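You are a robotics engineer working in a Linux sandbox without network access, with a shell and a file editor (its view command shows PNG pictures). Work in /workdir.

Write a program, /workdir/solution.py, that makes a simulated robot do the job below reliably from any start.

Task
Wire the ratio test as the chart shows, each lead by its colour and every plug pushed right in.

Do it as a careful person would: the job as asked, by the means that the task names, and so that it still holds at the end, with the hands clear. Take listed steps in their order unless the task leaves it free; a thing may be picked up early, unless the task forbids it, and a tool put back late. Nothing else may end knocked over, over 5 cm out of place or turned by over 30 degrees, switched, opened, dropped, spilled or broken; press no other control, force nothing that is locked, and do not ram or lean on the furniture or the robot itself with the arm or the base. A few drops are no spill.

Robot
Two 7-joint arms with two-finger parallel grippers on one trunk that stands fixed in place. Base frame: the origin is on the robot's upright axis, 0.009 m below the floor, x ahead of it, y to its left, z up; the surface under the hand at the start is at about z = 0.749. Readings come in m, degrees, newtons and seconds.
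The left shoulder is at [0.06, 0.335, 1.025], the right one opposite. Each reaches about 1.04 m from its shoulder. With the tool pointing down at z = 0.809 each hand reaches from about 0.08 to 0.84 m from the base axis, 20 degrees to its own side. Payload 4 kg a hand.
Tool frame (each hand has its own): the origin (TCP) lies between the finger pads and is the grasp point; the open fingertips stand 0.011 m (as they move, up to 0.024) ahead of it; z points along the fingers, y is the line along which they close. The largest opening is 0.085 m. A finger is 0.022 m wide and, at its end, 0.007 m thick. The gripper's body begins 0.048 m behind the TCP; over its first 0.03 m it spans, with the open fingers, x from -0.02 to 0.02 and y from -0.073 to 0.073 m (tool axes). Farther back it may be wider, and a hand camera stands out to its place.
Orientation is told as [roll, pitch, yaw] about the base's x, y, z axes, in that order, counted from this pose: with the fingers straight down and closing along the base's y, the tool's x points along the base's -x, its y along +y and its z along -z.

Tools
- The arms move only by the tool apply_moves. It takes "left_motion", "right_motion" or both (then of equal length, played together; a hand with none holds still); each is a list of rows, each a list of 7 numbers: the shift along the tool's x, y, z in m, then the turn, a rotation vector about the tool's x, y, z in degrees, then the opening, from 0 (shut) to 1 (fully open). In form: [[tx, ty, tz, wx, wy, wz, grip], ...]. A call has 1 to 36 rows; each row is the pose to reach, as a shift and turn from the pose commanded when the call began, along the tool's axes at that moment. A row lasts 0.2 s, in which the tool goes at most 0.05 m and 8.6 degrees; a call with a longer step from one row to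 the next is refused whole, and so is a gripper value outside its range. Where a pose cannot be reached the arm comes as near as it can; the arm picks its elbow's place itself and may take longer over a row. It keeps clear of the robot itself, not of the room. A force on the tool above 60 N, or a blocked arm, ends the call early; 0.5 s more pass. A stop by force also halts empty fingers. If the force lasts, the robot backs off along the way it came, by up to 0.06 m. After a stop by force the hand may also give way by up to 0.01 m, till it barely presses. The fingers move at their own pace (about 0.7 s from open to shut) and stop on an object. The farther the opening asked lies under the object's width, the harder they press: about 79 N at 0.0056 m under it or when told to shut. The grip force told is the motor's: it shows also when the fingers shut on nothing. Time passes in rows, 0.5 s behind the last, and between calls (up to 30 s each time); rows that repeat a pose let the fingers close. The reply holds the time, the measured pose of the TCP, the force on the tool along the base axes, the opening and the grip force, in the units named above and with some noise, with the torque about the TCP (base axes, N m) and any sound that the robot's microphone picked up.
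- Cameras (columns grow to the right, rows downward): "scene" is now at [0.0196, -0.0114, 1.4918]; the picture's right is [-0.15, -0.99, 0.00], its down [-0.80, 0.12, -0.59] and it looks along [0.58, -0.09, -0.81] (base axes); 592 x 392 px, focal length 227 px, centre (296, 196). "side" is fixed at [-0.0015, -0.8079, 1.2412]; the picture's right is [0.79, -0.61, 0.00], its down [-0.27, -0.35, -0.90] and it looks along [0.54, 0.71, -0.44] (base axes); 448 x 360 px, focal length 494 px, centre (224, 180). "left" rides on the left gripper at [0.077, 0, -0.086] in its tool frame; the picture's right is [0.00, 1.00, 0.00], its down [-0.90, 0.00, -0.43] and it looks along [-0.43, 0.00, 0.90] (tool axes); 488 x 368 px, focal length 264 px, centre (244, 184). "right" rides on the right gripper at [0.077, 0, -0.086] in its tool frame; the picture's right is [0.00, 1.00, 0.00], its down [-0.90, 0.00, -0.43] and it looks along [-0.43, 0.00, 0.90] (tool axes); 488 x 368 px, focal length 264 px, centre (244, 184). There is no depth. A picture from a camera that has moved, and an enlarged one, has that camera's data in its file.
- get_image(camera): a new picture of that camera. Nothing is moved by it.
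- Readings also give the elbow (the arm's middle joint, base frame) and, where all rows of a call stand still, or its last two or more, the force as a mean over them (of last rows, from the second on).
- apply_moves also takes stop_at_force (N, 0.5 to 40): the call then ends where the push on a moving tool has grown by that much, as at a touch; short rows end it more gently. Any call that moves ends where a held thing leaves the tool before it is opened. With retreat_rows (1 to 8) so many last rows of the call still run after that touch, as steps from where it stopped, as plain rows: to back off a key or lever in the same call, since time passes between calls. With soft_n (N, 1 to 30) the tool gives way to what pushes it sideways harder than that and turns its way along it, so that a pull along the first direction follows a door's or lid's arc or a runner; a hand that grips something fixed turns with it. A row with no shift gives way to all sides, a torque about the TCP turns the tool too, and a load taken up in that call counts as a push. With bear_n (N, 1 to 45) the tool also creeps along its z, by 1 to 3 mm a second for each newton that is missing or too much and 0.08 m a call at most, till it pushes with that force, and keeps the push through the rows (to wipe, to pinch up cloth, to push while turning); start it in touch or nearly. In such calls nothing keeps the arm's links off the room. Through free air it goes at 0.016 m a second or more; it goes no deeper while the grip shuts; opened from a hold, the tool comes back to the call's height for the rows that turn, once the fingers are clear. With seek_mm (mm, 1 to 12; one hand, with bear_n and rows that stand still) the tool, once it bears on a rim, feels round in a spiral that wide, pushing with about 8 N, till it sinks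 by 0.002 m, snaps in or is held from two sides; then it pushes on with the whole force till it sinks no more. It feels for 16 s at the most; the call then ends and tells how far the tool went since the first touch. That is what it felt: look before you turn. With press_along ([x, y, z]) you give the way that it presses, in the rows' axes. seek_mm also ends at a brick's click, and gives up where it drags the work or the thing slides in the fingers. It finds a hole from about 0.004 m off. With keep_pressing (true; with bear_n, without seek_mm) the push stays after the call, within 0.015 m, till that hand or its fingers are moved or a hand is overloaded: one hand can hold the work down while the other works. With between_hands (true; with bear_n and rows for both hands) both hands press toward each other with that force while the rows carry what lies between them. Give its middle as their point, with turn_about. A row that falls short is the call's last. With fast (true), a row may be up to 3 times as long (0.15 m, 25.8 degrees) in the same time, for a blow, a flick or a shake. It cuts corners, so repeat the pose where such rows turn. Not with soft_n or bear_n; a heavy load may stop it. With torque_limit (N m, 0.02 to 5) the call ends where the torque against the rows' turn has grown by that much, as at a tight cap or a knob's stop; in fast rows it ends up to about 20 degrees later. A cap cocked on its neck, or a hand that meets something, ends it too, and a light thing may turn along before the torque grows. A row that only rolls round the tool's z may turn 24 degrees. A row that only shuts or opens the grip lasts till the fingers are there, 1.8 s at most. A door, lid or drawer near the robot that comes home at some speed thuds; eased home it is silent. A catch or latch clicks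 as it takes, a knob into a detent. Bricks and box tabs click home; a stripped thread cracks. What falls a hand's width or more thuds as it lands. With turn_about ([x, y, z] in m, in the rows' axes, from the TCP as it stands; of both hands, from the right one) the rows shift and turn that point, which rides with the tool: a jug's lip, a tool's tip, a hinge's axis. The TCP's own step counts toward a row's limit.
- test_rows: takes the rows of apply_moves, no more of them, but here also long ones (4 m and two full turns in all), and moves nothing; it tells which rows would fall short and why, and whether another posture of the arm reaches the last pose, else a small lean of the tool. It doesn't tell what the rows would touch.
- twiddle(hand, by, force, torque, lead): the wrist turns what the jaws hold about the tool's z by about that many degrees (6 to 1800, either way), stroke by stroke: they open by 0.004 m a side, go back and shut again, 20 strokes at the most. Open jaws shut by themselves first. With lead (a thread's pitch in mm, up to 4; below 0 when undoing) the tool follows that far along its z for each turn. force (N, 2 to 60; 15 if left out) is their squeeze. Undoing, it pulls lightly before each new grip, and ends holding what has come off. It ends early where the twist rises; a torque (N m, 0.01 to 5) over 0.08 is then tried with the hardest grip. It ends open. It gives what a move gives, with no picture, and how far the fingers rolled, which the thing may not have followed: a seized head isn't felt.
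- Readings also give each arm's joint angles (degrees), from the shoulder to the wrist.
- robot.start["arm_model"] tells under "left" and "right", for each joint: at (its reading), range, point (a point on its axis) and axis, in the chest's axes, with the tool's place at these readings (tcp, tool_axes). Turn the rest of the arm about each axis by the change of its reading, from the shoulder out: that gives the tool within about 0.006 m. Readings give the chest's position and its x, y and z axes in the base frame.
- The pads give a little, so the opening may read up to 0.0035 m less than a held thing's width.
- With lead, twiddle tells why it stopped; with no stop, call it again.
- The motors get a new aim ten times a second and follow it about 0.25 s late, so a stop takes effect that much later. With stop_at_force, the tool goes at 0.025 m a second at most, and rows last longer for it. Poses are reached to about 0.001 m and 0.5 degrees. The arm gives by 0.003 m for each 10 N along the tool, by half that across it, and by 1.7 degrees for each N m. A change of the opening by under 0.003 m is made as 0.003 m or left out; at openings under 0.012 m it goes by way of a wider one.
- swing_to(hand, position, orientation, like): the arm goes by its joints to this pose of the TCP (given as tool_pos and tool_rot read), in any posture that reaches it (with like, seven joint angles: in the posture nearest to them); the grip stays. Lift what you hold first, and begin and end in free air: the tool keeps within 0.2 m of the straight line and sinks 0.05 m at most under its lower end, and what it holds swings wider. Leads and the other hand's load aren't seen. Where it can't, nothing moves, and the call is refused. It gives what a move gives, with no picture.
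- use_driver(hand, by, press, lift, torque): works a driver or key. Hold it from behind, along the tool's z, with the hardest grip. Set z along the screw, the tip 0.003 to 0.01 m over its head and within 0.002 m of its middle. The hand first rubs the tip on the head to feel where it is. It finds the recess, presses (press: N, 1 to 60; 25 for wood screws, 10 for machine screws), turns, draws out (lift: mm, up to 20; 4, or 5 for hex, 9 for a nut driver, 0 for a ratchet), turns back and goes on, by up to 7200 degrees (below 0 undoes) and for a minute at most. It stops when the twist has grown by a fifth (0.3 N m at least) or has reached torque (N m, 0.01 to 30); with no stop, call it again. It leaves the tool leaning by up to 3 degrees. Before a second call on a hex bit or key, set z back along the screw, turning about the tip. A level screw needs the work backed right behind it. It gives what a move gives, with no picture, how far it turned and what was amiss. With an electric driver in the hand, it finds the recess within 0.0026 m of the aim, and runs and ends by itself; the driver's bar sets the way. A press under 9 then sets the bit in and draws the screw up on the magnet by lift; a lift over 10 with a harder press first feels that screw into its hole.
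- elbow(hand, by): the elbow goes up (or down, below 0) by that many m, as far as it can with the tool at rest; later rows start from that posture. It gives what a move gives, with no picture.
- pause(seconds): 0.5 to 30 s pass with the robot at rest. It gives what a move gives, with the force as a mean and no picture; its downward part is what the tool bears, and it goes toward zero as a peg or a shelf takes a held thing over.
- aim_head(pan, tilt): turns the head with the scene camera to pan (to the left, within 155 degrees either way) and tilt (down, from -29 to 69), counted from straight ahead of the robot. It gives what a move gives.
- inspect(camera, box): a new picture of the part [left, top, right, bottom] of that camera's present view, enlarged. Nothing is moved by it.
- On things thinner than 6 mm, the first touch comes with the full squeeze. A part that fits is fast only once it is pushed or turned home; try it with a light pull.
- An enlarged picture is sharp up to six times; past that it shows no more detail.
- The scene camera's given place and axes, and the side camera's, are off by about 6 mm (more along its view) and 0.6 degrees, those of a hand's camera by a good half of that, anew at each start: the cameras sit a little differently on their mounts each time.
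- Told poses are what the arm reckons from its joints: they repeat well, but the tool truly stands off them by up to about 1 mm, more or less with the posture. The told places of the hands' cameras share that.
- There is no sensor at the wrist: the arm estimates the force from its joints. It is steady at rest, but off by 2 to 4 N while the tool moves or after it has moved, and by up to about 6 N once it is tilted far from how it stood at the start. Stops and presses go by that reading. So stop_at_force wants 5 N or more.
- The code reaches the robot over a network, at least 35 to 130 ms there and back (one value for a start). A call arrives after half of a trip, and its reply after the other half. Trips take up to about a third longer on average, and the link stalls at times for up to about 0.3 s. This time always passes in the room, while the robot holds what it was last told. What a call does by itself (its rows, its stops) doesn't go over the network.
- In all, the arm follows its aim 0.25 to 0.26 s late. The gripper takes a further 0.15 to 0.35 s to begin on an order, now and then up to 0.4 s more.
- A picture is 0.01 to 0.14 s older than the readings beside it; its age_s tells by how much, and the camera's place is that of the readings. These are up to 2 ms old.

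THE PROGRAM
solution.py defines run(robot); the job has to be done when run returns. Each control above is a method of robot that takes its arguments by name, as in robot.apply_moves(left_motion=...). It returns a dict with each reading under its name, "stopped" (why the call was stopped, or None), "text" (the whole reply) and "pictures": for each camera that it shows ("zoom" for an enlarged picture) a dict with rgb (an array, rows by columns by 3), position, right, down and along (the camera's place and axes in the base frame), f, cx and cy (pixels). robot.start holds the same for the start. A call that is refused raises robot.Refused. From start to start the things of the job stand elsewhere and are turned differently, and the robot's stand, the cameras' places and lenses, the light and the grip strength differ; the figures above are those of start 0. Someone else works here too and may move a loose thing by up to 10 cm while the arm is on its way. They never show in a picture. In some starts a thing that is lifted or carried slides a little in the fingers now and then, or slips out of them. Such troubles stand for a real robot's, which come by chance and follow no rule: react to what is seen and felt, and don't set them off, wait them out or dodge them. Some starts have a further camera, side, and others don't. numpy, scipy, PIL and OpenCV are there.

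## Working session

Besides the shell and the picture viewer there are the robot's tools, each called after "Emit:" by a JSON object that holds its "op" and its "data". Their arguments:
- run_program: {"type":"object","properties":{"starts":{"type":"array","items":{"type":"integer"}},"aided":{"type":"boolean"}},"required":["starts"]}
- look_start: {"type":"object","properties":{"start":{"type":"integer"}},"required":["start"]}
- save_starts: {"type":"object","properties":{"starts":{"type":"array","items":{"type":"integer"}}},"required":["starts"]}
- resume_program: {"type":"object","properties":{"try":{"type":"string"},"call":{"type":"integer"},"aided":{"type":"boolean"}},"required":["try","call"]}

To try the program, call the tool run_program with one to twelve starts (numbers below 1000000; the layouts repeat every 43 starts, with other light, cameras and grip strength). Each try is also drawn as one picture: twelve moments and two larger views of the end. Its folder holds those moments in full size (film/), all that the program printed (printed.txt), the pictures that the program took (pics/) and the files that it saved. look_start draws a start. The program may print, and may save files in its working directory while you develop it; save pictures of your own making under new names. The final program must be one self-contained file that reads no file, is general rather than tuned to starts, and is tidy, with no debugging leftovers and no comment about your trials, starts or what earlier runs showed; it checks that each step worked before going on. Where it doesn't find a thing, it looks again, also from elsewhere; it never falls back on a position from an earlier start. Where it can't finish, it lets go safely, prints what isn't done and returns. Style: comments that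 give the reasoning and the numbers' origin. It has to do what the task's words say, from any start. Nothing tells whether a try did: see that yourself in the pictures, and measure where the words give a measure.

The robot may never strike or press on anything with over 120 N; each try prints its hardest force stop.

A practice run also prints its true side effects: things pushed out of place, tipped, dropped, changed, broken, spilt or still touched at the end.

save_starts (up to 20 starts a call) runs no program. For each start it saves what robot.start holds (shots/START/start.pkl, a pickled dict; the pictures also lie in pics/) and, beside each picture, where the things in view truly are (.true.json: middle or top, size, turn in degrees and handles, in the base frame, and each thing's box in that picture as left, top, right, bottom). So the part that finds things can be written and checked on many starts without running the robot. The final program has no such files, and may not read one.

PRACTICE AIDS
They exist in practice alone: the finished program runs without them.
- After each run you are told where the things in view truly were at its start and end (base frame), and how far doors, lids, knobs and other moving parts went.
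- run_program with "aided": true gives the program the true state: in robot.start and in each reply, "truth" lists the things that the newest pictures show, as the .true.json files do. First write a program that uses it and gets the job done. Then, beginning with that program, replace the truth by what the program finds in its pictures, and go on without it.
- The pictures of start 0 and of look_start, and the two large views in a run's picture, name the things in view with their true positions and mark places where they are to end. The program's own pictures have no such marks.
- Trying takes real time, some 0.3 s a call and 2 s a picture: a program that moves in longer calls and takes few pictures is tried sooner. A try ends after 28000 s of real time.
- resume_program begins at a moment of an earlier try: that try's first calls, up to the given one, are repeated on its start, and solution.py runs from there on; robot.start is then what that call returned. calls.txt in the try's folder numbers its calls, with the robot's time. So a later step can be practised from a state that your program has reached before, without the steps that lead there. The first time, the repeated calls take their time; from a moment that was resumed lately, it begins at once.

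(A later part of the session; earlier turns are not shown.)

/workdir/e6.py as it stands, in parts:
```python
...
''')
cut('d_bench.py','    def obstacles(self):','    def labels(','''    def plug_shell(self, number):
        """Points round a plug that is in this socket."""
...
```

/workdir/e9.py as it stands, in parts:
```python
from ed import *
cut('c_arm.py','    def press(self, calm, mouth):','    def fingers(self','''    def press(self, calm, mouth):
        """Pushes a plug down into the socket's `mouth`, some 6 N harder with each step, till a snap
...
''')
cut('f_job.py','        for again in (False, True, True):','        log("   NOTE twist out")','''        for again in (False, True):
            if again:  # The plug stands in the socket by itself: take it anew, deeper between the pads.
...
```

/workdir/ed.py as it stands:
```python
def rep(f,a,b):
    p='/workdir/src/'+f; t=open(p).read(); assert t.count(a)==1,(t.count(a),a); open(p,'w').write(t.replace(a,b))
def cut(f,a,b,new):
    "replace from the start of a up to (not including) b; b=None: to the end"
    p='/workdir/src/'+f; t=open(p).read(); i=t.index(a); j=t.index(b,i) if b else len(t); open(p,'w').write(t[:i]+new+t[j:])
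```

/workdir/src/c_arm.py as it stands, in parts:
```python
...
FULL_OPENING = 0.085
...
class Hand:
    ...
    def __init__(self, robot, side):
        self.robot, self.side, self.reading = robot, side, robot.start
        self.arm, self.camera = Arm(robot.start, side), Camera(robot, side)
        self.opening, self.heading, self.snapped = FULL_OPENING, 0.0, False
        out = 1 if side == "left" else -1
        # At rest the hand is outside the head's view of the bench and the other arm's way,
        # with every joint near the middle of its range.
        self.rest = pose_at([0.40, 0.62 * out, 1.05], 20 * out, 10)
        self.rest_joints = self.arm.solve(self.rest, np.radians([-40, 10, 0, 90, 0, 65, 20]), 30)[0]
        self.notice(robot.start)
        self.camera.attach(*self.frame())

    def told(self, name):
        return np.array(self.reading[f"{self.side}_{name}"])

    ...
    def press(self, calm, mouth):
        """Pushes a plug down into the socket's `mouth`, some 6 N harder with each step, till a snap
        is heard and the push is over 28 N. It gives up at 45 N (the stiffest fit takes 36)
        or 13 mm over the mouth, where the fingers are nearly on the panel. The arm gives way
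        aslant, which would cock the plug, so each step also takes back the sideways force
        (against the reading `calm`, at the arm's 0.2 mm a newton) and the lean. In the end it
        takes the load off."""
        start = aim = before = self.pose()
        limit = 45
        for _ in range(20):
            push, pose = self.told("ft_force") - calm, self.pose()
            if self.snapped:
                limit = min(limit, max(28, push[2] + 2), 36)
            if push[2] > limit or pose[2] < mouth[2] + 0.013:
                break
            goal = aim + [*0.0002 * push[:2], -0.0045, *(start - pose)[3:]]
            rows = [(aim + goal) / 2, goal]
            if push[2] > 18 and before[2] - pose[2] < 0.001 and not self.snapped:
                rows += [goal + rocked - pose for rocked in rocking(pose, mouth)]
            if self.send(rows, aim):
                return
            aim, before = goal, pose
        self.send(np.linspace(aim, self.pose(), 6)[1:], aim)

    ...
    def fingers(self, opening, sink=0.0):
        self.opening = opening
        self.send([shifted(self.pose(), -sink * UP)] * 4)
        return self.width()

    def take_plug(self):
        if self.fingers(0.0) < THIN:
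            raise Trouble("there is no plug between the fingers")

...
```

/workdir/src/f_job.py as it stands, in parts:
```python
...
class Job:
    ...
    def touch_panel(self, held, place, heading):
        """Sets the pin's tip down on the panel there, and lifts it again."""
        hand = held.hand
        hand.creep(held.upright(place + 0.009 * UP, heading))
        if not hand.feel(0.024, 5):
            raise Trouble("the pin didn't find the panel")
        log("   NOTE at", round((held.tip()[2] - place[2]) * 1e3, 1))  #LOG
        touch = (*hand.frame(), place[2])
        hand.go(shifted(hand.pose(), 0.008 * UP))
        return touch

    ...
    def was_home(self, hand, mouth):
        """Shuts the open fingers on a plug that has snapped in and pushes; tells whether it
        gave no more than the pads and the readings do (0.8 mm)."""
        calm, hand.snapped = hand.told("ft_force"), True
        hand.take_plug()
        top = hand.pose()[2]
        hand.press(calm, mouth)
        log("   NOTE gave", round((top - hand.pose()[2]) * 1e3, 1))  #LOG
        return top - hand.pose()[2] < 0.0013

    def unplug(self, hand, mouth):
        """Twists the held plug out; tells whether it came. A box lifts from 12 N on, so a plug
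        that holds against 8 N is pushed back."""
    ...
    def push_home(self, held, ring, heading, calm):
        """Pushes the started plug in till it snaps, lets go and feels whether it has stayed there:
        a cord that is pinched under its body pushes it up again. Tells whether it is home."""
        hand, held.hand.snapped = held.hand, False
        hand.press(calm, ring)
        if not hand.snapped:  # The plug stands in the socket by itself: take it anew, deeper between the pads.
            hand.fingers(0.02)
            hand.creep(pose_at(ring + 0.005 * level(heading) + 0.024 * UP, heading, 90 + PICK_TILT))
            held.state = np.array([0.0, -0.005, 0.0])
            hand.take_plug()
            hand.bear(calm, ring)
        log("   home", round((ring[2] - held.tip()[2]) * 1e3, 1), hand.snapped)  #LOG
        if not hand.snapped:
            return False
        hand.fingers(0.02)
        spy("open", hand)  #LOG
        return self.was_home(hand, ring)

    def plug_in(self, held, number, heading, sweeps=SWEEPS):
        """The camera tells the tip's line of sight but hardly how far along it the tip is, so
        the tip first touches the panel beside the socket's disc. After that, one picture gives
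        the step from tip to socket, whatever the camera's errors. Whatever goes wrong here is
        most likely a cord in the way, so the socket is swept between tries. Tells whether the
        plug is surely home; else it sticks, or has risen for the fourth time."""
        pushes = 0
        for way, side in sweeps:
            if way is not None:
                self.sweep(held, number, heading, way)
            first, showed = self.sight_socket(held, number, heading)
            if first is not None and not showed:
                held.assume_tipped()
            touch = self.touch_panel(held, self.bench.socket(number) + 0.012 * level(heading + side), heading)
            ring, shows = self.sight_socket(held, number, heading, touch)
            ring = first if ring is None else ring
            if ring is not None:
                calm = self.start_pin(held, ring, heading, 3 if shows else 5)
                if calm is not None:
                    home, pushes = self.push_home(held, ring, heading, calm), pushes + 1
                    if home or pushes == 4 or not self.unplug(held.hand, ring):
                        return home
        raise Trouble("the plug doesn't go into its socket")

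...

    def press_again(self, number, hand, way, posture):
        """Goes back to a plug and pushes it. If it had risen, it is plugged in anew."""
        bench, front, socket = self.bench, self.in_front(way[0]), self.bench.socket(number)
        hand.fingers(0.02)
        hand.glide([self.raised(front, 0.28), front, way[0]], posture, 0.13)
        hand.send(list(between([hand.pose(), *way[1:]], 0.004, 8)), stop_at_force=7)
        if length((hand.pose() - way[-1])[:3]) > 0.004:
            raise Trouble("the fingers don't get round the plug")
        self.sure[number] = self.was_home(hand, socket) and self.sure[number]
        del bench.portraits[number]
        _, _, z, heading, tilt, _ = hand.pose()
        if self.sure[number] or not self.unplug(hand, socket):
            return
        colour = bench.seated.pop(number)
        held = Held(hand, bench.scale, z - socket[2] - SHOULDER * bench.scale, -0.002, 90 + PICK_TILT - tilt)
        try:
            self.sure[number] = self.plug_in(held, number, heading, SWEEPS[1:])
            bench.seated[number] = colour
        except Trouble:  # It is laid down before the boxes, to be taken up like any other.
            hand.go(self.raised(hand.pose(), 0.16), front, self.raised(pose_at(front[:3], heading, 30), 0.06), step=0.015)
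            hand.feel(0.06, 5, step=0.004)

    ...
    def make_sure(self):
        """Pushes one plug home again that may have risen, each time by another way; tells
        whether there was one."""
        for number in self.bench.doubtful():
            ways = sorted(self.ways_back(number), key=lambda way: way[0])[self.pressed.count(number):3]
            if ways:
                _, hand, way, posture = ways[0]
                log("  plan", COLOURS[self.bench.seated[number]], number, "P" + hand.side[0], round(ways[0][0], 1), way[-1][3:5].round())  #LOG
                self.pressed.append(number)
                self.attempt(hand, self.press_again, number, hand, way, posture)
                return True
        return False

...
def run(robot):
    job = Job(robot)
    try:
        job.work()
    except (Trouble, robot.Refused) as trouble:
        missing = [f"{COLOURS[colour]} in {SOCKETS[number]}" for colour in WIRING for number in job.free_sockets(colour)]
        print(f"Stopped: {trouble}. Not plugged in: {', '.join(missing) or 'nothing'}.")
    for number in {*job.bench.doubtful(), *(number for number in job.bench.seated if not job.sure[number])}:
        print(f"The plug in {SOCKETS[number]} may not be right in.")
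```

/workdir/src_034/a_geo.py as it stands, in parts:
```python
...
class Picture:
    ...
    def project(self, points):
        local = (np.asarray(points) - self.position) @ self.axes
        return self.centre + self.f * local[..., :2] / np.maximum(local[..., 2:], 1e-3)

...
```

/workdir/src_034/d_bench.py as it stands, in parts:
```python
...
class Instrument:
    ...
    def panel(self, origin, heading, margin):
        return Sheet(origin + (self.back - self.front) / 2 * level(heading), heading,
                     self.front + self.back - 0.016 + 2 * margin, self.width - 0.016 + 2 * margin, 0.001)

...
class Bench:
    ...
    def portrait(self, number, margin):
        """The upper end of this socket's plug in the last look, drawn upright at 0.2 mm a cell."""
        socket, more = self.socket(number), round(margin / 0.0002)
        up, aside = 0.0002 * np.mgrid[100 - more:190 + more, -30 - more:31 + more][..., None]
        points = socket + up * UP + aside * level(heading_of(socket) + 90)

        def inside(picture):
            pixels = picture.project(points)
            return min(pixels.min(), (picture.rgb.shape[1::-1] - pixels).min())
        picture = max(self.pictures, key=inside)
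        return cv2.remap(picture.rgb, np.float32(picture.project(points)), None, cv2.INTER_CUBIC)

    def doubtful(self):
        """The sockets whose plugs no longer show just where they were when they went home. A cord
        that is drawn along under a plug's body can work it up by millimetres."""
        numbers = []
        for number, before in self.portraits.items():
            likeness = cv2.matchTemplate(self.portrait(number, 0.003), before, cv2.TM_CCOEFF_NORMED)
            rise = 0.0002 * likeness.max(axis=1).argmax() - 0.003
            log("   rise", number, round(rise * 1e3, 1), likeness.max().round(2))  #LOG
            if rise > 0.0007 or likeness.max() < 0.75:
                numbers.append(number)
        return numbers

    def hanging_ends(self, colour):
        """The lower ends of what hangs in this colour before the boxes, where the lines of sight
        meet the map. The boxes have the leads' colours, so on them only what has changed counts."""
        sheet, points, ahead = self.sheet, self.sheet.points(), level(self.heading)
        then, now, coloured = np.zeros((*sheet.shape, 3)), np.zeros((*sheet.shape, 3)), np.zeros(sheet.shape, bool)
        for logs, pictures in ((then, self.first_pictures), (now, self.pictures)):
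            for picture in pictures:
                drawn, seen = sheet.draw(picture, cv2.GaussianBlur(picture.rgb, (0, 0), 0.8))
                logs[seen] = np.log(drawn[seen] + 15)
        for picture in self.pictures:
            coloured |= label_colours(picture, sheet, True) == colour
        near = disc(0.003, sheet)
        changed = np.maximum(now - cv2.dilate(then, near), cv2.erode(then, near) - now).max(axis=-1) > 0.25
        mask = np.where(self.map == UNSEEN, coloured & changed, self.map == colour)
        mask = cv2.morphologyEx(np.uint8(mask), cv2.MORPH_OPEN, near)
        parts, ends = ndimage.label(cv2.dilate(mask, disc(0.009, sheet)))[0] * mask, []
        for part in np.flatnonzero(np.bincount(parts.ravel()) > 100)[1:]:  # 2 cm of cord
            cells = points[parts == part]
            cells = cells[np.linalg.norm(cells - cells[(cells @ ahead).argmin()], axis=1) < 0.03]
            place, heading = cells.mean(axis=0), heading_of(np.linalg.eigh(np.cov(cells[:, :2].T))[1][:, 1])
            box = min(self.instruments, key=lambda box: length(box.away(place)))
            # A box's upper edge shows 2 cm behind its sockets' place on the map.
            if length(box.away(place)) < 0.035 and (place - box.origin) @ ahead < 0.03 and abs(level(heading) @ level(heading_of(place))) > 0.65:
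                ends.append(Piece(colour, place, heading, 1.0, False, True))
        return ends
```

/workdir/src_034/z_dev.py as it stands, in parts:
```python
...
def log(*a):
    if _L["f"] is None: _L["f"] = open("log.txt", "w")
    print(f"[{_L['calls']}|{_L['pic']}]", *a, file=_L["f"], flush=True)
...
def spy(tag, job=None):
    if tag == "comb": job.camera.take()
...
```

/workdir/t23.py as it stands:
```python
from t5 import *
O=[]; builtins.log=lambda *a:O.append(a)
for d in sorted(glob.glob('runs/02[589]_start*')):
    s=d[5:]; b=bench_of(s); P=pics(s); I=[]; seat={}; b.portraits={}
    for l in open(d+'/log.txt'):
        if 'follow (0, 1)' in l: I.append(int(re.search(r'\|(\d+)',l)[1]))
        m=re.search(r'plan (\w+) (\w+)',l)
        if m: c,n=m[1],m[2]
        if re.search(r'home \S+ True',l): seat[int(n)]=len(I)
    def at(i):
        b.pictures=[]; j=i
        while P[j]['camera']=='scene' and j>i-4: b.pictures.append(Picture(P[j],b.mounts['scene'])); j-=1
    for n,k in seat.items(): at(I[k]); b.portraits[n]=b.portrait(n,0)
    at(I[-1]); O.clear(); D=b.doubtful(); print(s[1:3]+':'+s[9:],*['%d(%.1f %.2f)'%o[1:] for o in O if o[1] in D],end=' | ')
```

View /workdir/v/a.png

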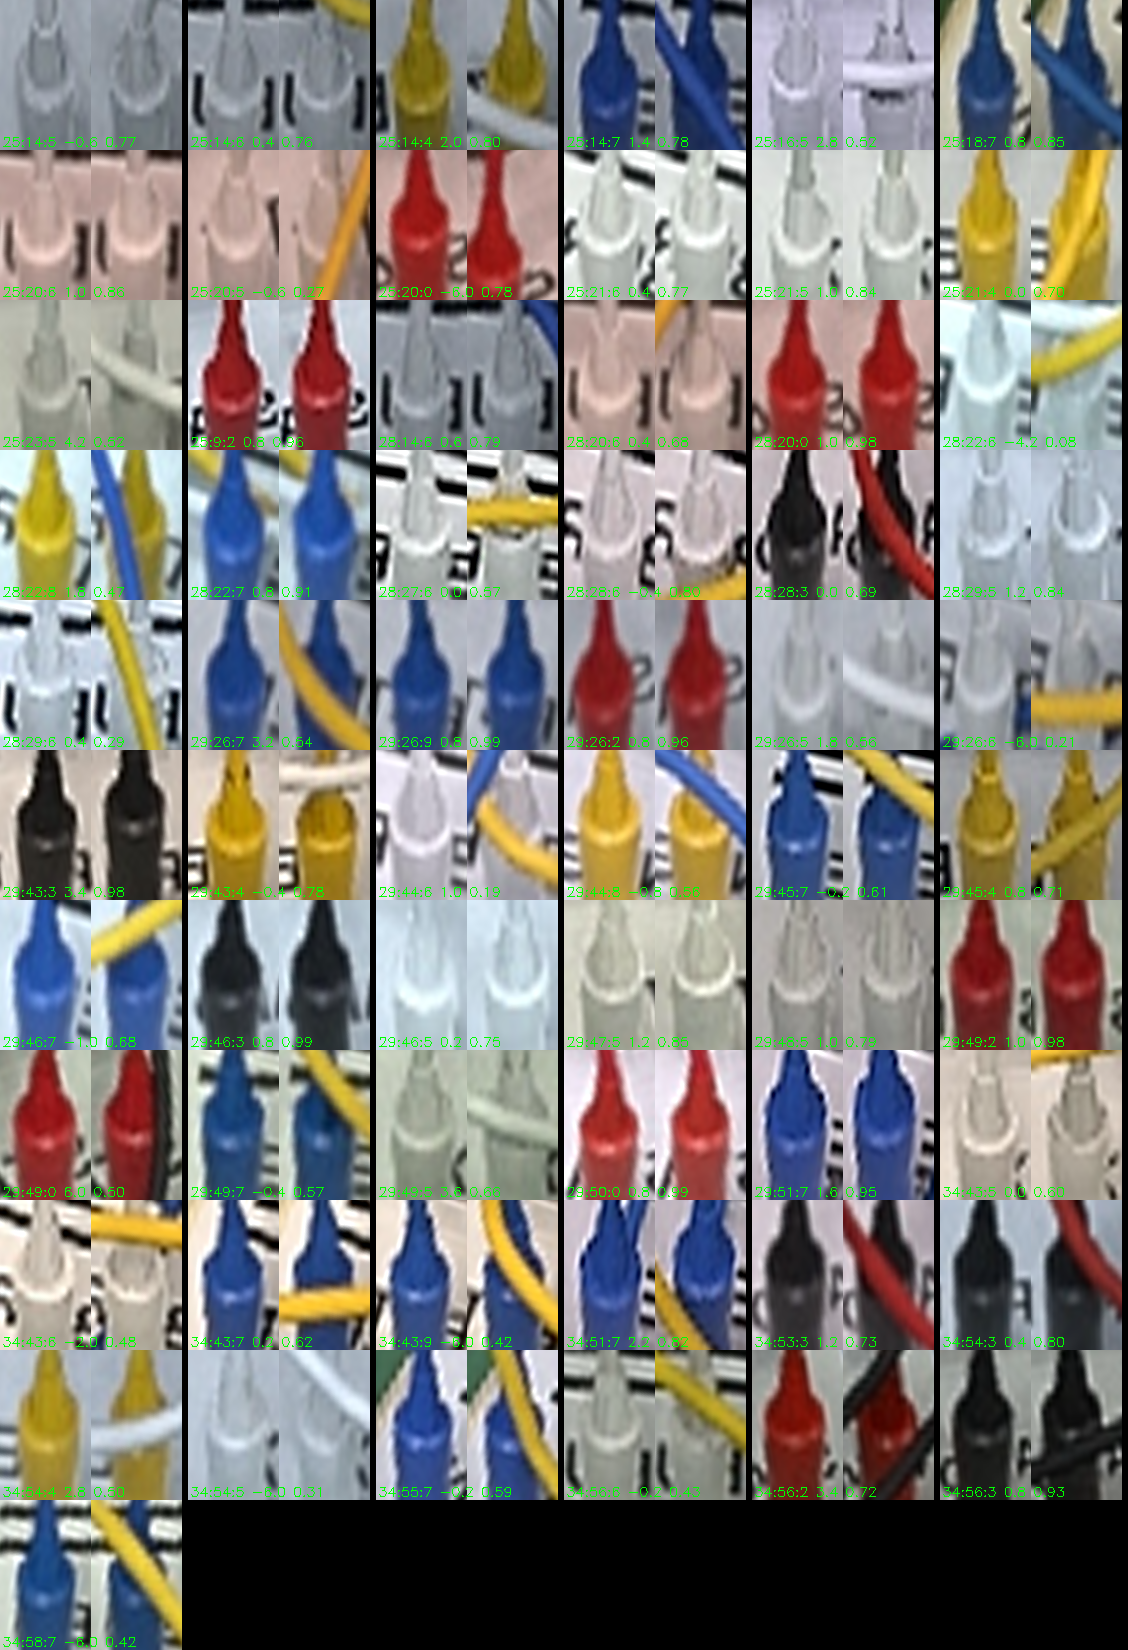

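```bash
cd /workdir && cat > e35.py <<'E'
from ed import *
rep('c_arm.py','''        self.opening, self.heading, self.snapped = FULL_OPENING, 0.0, False
''','''        self.opening, self.heading = FULL_OPENING, 0.0
        self.snapped, self.firm = False, 0.0  # whether the last plug was heard to go home, and at how many newtons
''')
rep('c_arm.py','''        """Pushes a plug down into the socket's `mouth`, some 6 N harder with each step, till a snap
        is heard and the push is over 28 N. It gives up at 45 N (the stiffest fit takes 36)
        or 13 mm over the mouth, where the fingers are nearly on the panel. The arm gives way
        aslant, which would cock the plug, so each step also takes back the sideways force
        (against the reading `calm`, at the arm's 0.2 mm a newton) and the lean. In the end it
        takes the load off."""''','''        """Pushes a plug down into the socket's `mouth`, some 6 N harder with each step, till a snap
        is heard and the push is again as hard as that took. It gives up at 45 N (the stiffest fit
        takes 36) or 13 mm over the mouth, where the fingers are nearly on the panel. The arm gives
        way aslant, which would cock the plug, so each step also takes back the sideways force
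        (against the reading `calm`, at the arm's 0.2 mm a newton) and the lean. In the end it
        takes the load off."""''')
rep('c_arm.py','''        limit = 45
        for _ in range(20):
            push, pose = self.told("ft_force") - calm, self.pose()
            if self.snapped:
                limit = min(limit, max(28, push[2] + 2), 36)
            if push[2] > limit or pose[2] < mouth[2] + 0.013:
''','''        for _ in range(20):
            push, pose = self.told("ft_force") - calm, self.pose()
            if not self.snapped:
                self.firm = np.clip(push[2] + 6, 28, 36)
            if push[2] > (self.firm if self.snapped else 45) or pose[2] < mouth[2] + 0.013:
''')
cut('d_bench.py','    def doubtful(self):','    def hanging_ends','''    def risen(self):
        """The sockets whose plugs show higher than when they went home, by more than the 1.4 mm
        that their play and the head's pixels account for. A cord that is drawn along under a
        plug's body can work it up. Other cords may pass before it, so each cell's difference
        counts only up to a few times the grain."""
        numbers = []
        for number, before in self.portraits.items():
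            shifts = sliding_window_view(self.portrait(number, 0.006), before.shape)[15:, 15:-15, 0]
            misfit = [np.minimum(np.abs(row - before).max(axis=-1), 20).mean(axis=(1, 2)).min() for row in shifts]
            rise = 0.0002 * np.argmin(misfit) - 0.003
            log("   rise", number, round(rise * 1e3, 1), round(min(misfit)), round(misfit[15]))  #LOG
            if rise > 0.0015:
                numbers.append(number)
        return numbers

''')
rep('d_bench.py','return cv2.remap(picture.rgb, np.float32(picture.project(points)), None, cv2.INTER_CUBIC)','return cv2.remap(np.float32(picture.rgb), np.float32(picture.project(points)), None, cv2.INTER_CUBIC)')
rep('f_job.py','hand, held.hand.snapped = held.hand, False\n        hand.press','hand = held.hand\n        hand.snapped = False\n        hand.press')
rep('f_job.py','''        """Shuts the open fingers on a plug that has snapped in and pushes; tells whether it
        gave no more than the pads and the readings do (0.8 mm)."""
        calm, hand.snapped = hand.told("ft_force"), True
''','''        """Lets go of a plug that was pushed home, takes it again and pushes; tells whether it gave
        no more than the pads and the readings do (0.8 mm). A cord that is pinched under its body
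        would have pushed it up meanwhile."""
        hand.fingers(0.02)
        spy("open", hand)  #LOG
        calm, hand.snapped = hand.told("ft_force"), True
''')
rep('f_job.py','''        """Pushes the started plug in till it snaps, lets go and feels whether it has stayed there:
        a cord that is pinched under its body pushes it up again. Tells whether it is home."""''','''        """Pushes the started plug in till it snaps; tells whether it did and has stayed there."""''')
rep('f_job.py','''        if not hand.snapped:
            return False
        hand.fingers(0.02)
        spy("open", hand)  #LOG
        return self.was_home(hand, ring)
''','''        return hand.snapped and self.was_home(hand, ring)
''')
rep('f_job.py','''                    if home or pushes == 4 or not self.unplug(held.hand, ring):
                        return home
''','''                    if home or pushes == 4:
                        return home
                    if not self.unplug(held.hand, ring):
                        return held.hand.snapped and self.was_home(held.hand, ring)
''')
rep('f_job.py','''    def press_again(self, number, hand, way, posture):
        """Goes back to a plug and pushes it. If it had risen, it is plugged in anew."""''','''    def reseat(self, number, hand, way, posture):
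        """Goes back to a plug that has risen. If it comes out, the socket is swept and it is
        plugged in anew; else it gets the hardest push."""''')
rep('f_job.py','''        self.sure[number] = self.was_home(hand, socket) and self.sure[number]
        del bench.portraits[number]
        _, _, z, heading, tilt, _ = hand.pose()
        if self.sure[number] or not self.unplug(hand, socket):
            return
''','''        hand.take_plug()
        hand.snapped = False
        del bench.portraits[number]
        _, _, z, heading, tilt, _ = hand.pose()
        if not self.unplug(hand, socket):
            self.sure[number] = self.was_home(hand, socket)
            return
''')
rep('f_job.py','''        """Pushes one plug home again that may have risen, each time by another way; tells
        whether there was one."""
        for number in self.bench.doubtful():''','''        """Seats one plug again that has risen, each time by another way; tells whether there was one."""
        for number in self.bench.risen():''')
rep('f_job.py','self.press_again,','self.reseat,')
rep('f_job.py','job.bench.doubtful()','job.bench.risen()')
E
python3 e35.py && sed -n 1,30p src/a_geo.py && cat src/z_dev.py && cat build.py && cat sm.py
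```

```text
import itertools
from typing import NamedTuple

import cv2
import numpy as np
from scipy import linalg, ndimage, optimize
from scipy.spatial.transform import Rotation

UP = np.array([0.0, 0.0, 1.0])


class Trouble(Exception):
    """A step didn't work."""


def level(heading):
    """Level unit vector that points `heading` degrees left of the base's x."""
    return np.array([np.cos(np.radians(heading)), np.sin(np.radians(heading)), 0.0])


def heading_of(vector):
    return float(np.degrees(np.arctan2(vector[1], vector[0])))


def wrap(angle):
    return (angle + 180.0) % 360.0 - 180.0


def length(vector):
    return float(np.linalg.norm(vector))


import pickle, traceback
np.set_printoptions(suppress=True, linewidth=200)
_L = {"n": 0, "pic": 0, "f": None, "calls": 0}
PAL = np.uint8([[255,0,0],[0,0,0],[255,220,0],[0,80,255],[255,255,255],[90,150,90],[128,0,128]])
def log(*a):
    if _L["f"] is None: _L["f"] = open("log.txt", "w")
    print(f"[{_L['calls']}|{_L['pic']}]", *a, file=_L["f"], flush=True)
def dump(name, labels):
    cv2.imwrite(f"d{_L['pic']:03d}_{name}.png", PAL[labels][..., ::-1])
def mark(picture, pts):
    log("MARK", [(round(float(u), 1), round(float(v), 1)) for u, v in pts])
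def spy(tag, job=None):
    if tag == "comb": job.camera.take()
class _Tap:
    def __init__(s, r): s.r = r; s.start = r.start; s.Refused = r.Refused
    def __getattr__(s, k):
        f = getattr(s.r, k)
        def g(**kw):
            rep = f(**kw); _L["calls"] += 1
            if rep.get("pictures"):
                _L["pic"] += 1
                d = dict(list(rep["pictures"].values())[0], camera=kw["camera"], truth=rep.get("truth"), last={k: v for k, v in _L.get("last", {}).items() if k not in ("pictures", "truth", "text")})
                d["rgb"] = cv2.imencode(".jpg", d["rgb"], [cv2.IMWRITE_JPEG_QUALITY, 97, cv2.IMWRITE_JPEG_SAMPLING_FACTOR, cv2.IMWRITE_JPEG_SAMPLING_FACTOR_444])[1]
                with open("pics.pkl", "ab") as o: pickle.dump(d, o)
            elif "time_s" in rep: _L["last"] = rep
            return rep
        return g
_run = run
def run(robot):
    try: _run(_Tap(robot))
    except Exception: print(traceback.format_exc()[-900:])
def resume_from(blobs):
    import base64, zlib
    def restore(job):
        b = job.bench
        for h in job.hands: h.camera.take() if 0 else None
        S = min(pickle.loads(zlib.decompress(base64.b64decode(blobs))), key=lambda s: abs(s["t"] - job.robot.start["time_s"]))
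        b.instruments = []
        for d in S["boxes"]:
            box = Instrument.__new__(Instrument); box.__dict__.update({k: np.array(v, np.float32 if k == "pattern" else float) if k in ("pattern", "origin") else v for k, v in d.items()}); b.instruments.append(box)
        b.scale, b.z, b.middle, b.heading, b.seated = S["scale"], S["z"], np.array(S["middle"]), S["heading"], S["seated"]; job.sure = dict.fromkeys(b.seated, True)
        for c in (b.head, *(h.camera for h in job.hands)): c.mount = np.array(S["mounts"][c.name])
        b.first_pictures = [Picture({k: cv2.imdecode(np.frombuffer(v, np.uint8), 1) if k == "rgb" else np.array(v) if isinstance(v, list) else v for k, v in d.items()}, b.head.mount) for d in S["first"]]
    Job.find_instruments = restore
    init = Job.__init__
    def init2(job, robot):
        pics = {}
        for c in ("scene", "left", "right"): pics.update(robot.get_image(camera=c)["pictures"])
        robot.start = {**robot.start, **robot.pause(seconds=0.5), "pictures": pics}
        init(job, robot)
    Job.__init__ = init2
import sys,glob,re
final='final' in sys.argv
out=''
for f in sorted(glob.glob('/workdir/src/[a-y]_*.py')):
    t=''.join(l for l in open(f) if '#DEV' not in l and not(final and '#LOG' in l))
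    out+=t.strip('\n')+'\n\n\n'
out=out.rstrip('\n')+'\n'
if not final: out+=open('/workdir/src/z_dev.py').read()+'\n'+'\n'.join(a for a in sys.argv[1:])+'\n'
open('/workdir/solution.py','w').write(out); compile(out,'s','exec'); print(len(out.split('\n')),'lines')
import sys,re
from dv import rundir
# sm.py start[:from:to] ... compact per-step summary
for a in sys.argv[1:]:
    s,*r=a.split(':'); steps=[]
    for l in open(rundir(s)+'/log.txt'):
        m=re.match(r'\[(\d+)\|(\d+)\] +(\w+) (.*)',l)
        if not m: continue
        k,t=m[3],re.sub(r' +',' ',m[4]).replace('[ ','[').replace(' ]',']').replace('. ',' ').replace('.]',']').replace('array','').replace('0.','.')
        if k=='plan': steps.append(f'{m[1]}|{m[2]} '+m[4].split('[')[0]+re.sub(r' +',' ','['+m[4].split('[',1)[1]).replace('. ',' ').replace('[ ','[').replace(' ]',']'))
        elif not steps: continue
        elif k=='near': steps[-1]+=' n'+re.sub(r' +',' ',m[4].split('(')[0]).replace('. ',' ').replace('.]',']').replace('[ ','[').strip()
        elif k=='touch' and ' ' in t: steps[-1]+=' t'+m[4].replace(' 0.0','/')
        elif k=='held': steps[-1]+=' h'+str([round(float(v)) for v in m[4].split(']')[0][1:].split()]).replace(' ','')
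        elif k in('sunk','home'): steps[-1]+=f' {k} '+m[4].replace(' True','!').replace(' False','?')
        elif k=='NOTE' and m[4].startswith('at '): steps[-1]+=' @'+m[4][3:]
        elif k=='NOTE': steps[-1]+=' '+re.sub(r' +',' ',m[4])
        elif k=='TROUBLE': steps[-1]+=' !!'+re.sub(r'stopped in row \d+ \(\w+ hand\): ','',m[4])[:28]
    print('==',rundir(s)[14:],len(steps))
    for i,x in list(enumerate(steps))[slice(*[int(v) for v in r]) if r else slice(None)]:
        if r or 'twist' in x or ' P' in x or not re.search(r'! gave \S+$',x): print(i,x[:420])
```

```bash
cd /workdir && python3 - <<'E'
from ed import *
rep('a_geo.py','import numpy as np\n','import numpy as np\nfrom numpy.lib.stride_tricks import sliding_window_view\n')
E
for d in runs/02[89]_* runs/034_*; do grep -H -A2 "block" $d/log.txt | grep " mv " | sed 's/log.txt//; s/  */ /g; s/\[ */[/g' | cut -c6-230 | head -6; done | head -24
```

```text
028_start24/:[484|73] mv r 2 [0.523 0.367 0.816 53.423 74.798 -0.203] err [3.2 6.4 28.3 0.5 4.1 0.2] F [-1.9 1.4 1.4] 0.012 [59 67 1 88 -5 -53 1] stopped in row 2 (right hand): the arm was blocked; the commanded pose is now t
028_start24/-[485|73] mv r 4 [0.526 0.374 0.844 53.902 78.9 -0.019] err [0. -0.1 0.1 0. 0. 0. ] F [-1.9 1.9 0.5] 0.0203 [59 67 1 88 -5 -53 1] 710.7
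029_start44/:[774|112] mv l 2 [0.578 -0.326 0.792 -46.899 59.401 0.386] err [3.5 -6. 37.2 0.1 3.1 -0.3] F [0.8 -0.5 1.5] 0.0129 [61 60 12 83 -6 -25 -7] stopped in row 2 (left hand): the arm was blocked; the commanded pose is 
029_start44/-[775|112] mv l 4 [0.581 -0.332 0.829 -46.811 62.5 0.046] err [0.6 -0.7 -0.1 0.1 -0. 0. ] F [0.1 -0.2 2.1] 0.0199 [61 61 12 83 -6 -25 -7] 1114.2
029_start45/:[715|82] mv l 2 [0.566 -0.383 0.803 -44.542 75.504 -0.466] err [2.8 -3.7 32.1 -0. 4. 0.3] F [-0.5 4.4 4.4] 0.0115 [71 72 20 78 -22 -44 -7] stopped in row 2 (left hand): the arm was blocked; the commanded pose is 
029_start45/-[716|82] mv l 4 [0.568 -0.387 0.836 -44.583 79.502 -0.182] err [0.2 -0.2 -0. -0.1 -0.4 -0.3] F [1.5 1.7 0.7] 0.0205 [71 72 19 78 -22 -44 -7] 1006.6
029_start47/:[447|68] mv l 2 [0.556 -0.384 0.804 -50.48 72.5 0.614] err [3.9 -5.9 37.2 -0.1 3.7 -0.6] F [-0.1 5.1 3.3] 0.0118 [64 68 12 80 -9 -43 -6] stopped in row 2 (left hand): the arm was blocked; the commanded pose is no
029_start47/-[448|68] mv l 4 [0.56 -0.39 0.842 -50.6 76.2 0. ] err [0.8 -0.2 -0.5 0.1 -0. 0. ] F [1. 2. 2.8] 0.02 [64 68 12 80 -9 -42 -6] 623.7
034_start43/:[1042|137] mv l 2 [0.539 -0.433 0.811 -56.714 72.096 0.066] err [4.4 -5.2 35.9 -0.1 3.1 0.1] F [-4. 0.8 1.7] 0.012 [59 69 2 72 -2 -36 -1] stopped in row 2 (left hand): the arm was blocked; the commanded pose is n
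034_start43/-[1043|137] mv l 4 [0.543 -0.439 0.847 -56.82 75.201 0.153] err [-0.1 0.1 0. 0. 0. 0. ] F [-1.1 0. -0.2] 0.0196 [59 69 2 72 -2 -36 0] 1461.5
034_start54/:[416|56] mv l 2 [0.622 -0.292 0.807 -37.119 75.284 0.3 ] err [4.7 -5.7 35.9 -0.4 3.8 -0.6] F [-1. -0.7 3.9] 0.0124 [64 68 16 86 -21 -49 -6] stopped in row 2 (left hand): the arm was blocked; the commanded pose is
034_start54/-[417|56] mv l 4 [0.627 -0.298 0.843 -37.469 79.105 -0.321] err [0.5 -0.6 -0.1 -0.1 0. -0. ] F [-1. -0.6 1.6] 0.02 [64 68 16 86 -21 -49 -6] 592.7
034_start55/:[818|105] mv r 2 [0.656 0.243 0.801 28.661 74.66 -0.674] err [6.1 5.1 37.9 -0.5 3.9 0.7] F [0.4 -0.2 2.8] 0.0112 [68 70 25 86 -32 -45 -7] stopped in row 2 (right hand): the arm was blocked; the commanded pose is 
034_start55/-[819|105] mv r 4 [0.662 0.248 0.839 28.2 78.6 0. ] err [0.9 0.5 -0.3 -0.1 0. 0. ] F [3.3 3.1 0.1] 0.0199 [68 70 25 86 -32 -45 -7] 1172.8
```

```bash
cd /workdir && sed -i 's/b.doubtful()/b.risen()/; s/(%.1f %.2f)/(%.1f %d %d)/; s/02\[589\]/029/' t23.py && time python3 t23.py && python3 build.py && cp -r src src_035
```

```text
29:26 5(2.8 13 14) 6(6.0 15 17) | 29:43 3(3.4 7 12) | 29:44 6(2.4 17 18) | 29:45 | 29:46 | 29:47 | 29:48 | 29:49 | 29:50 | 29:51 7(1.6 8 12) | 2010 lines
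real	0m33.623s
user	0m33.228s
sys	0m0.297s
```

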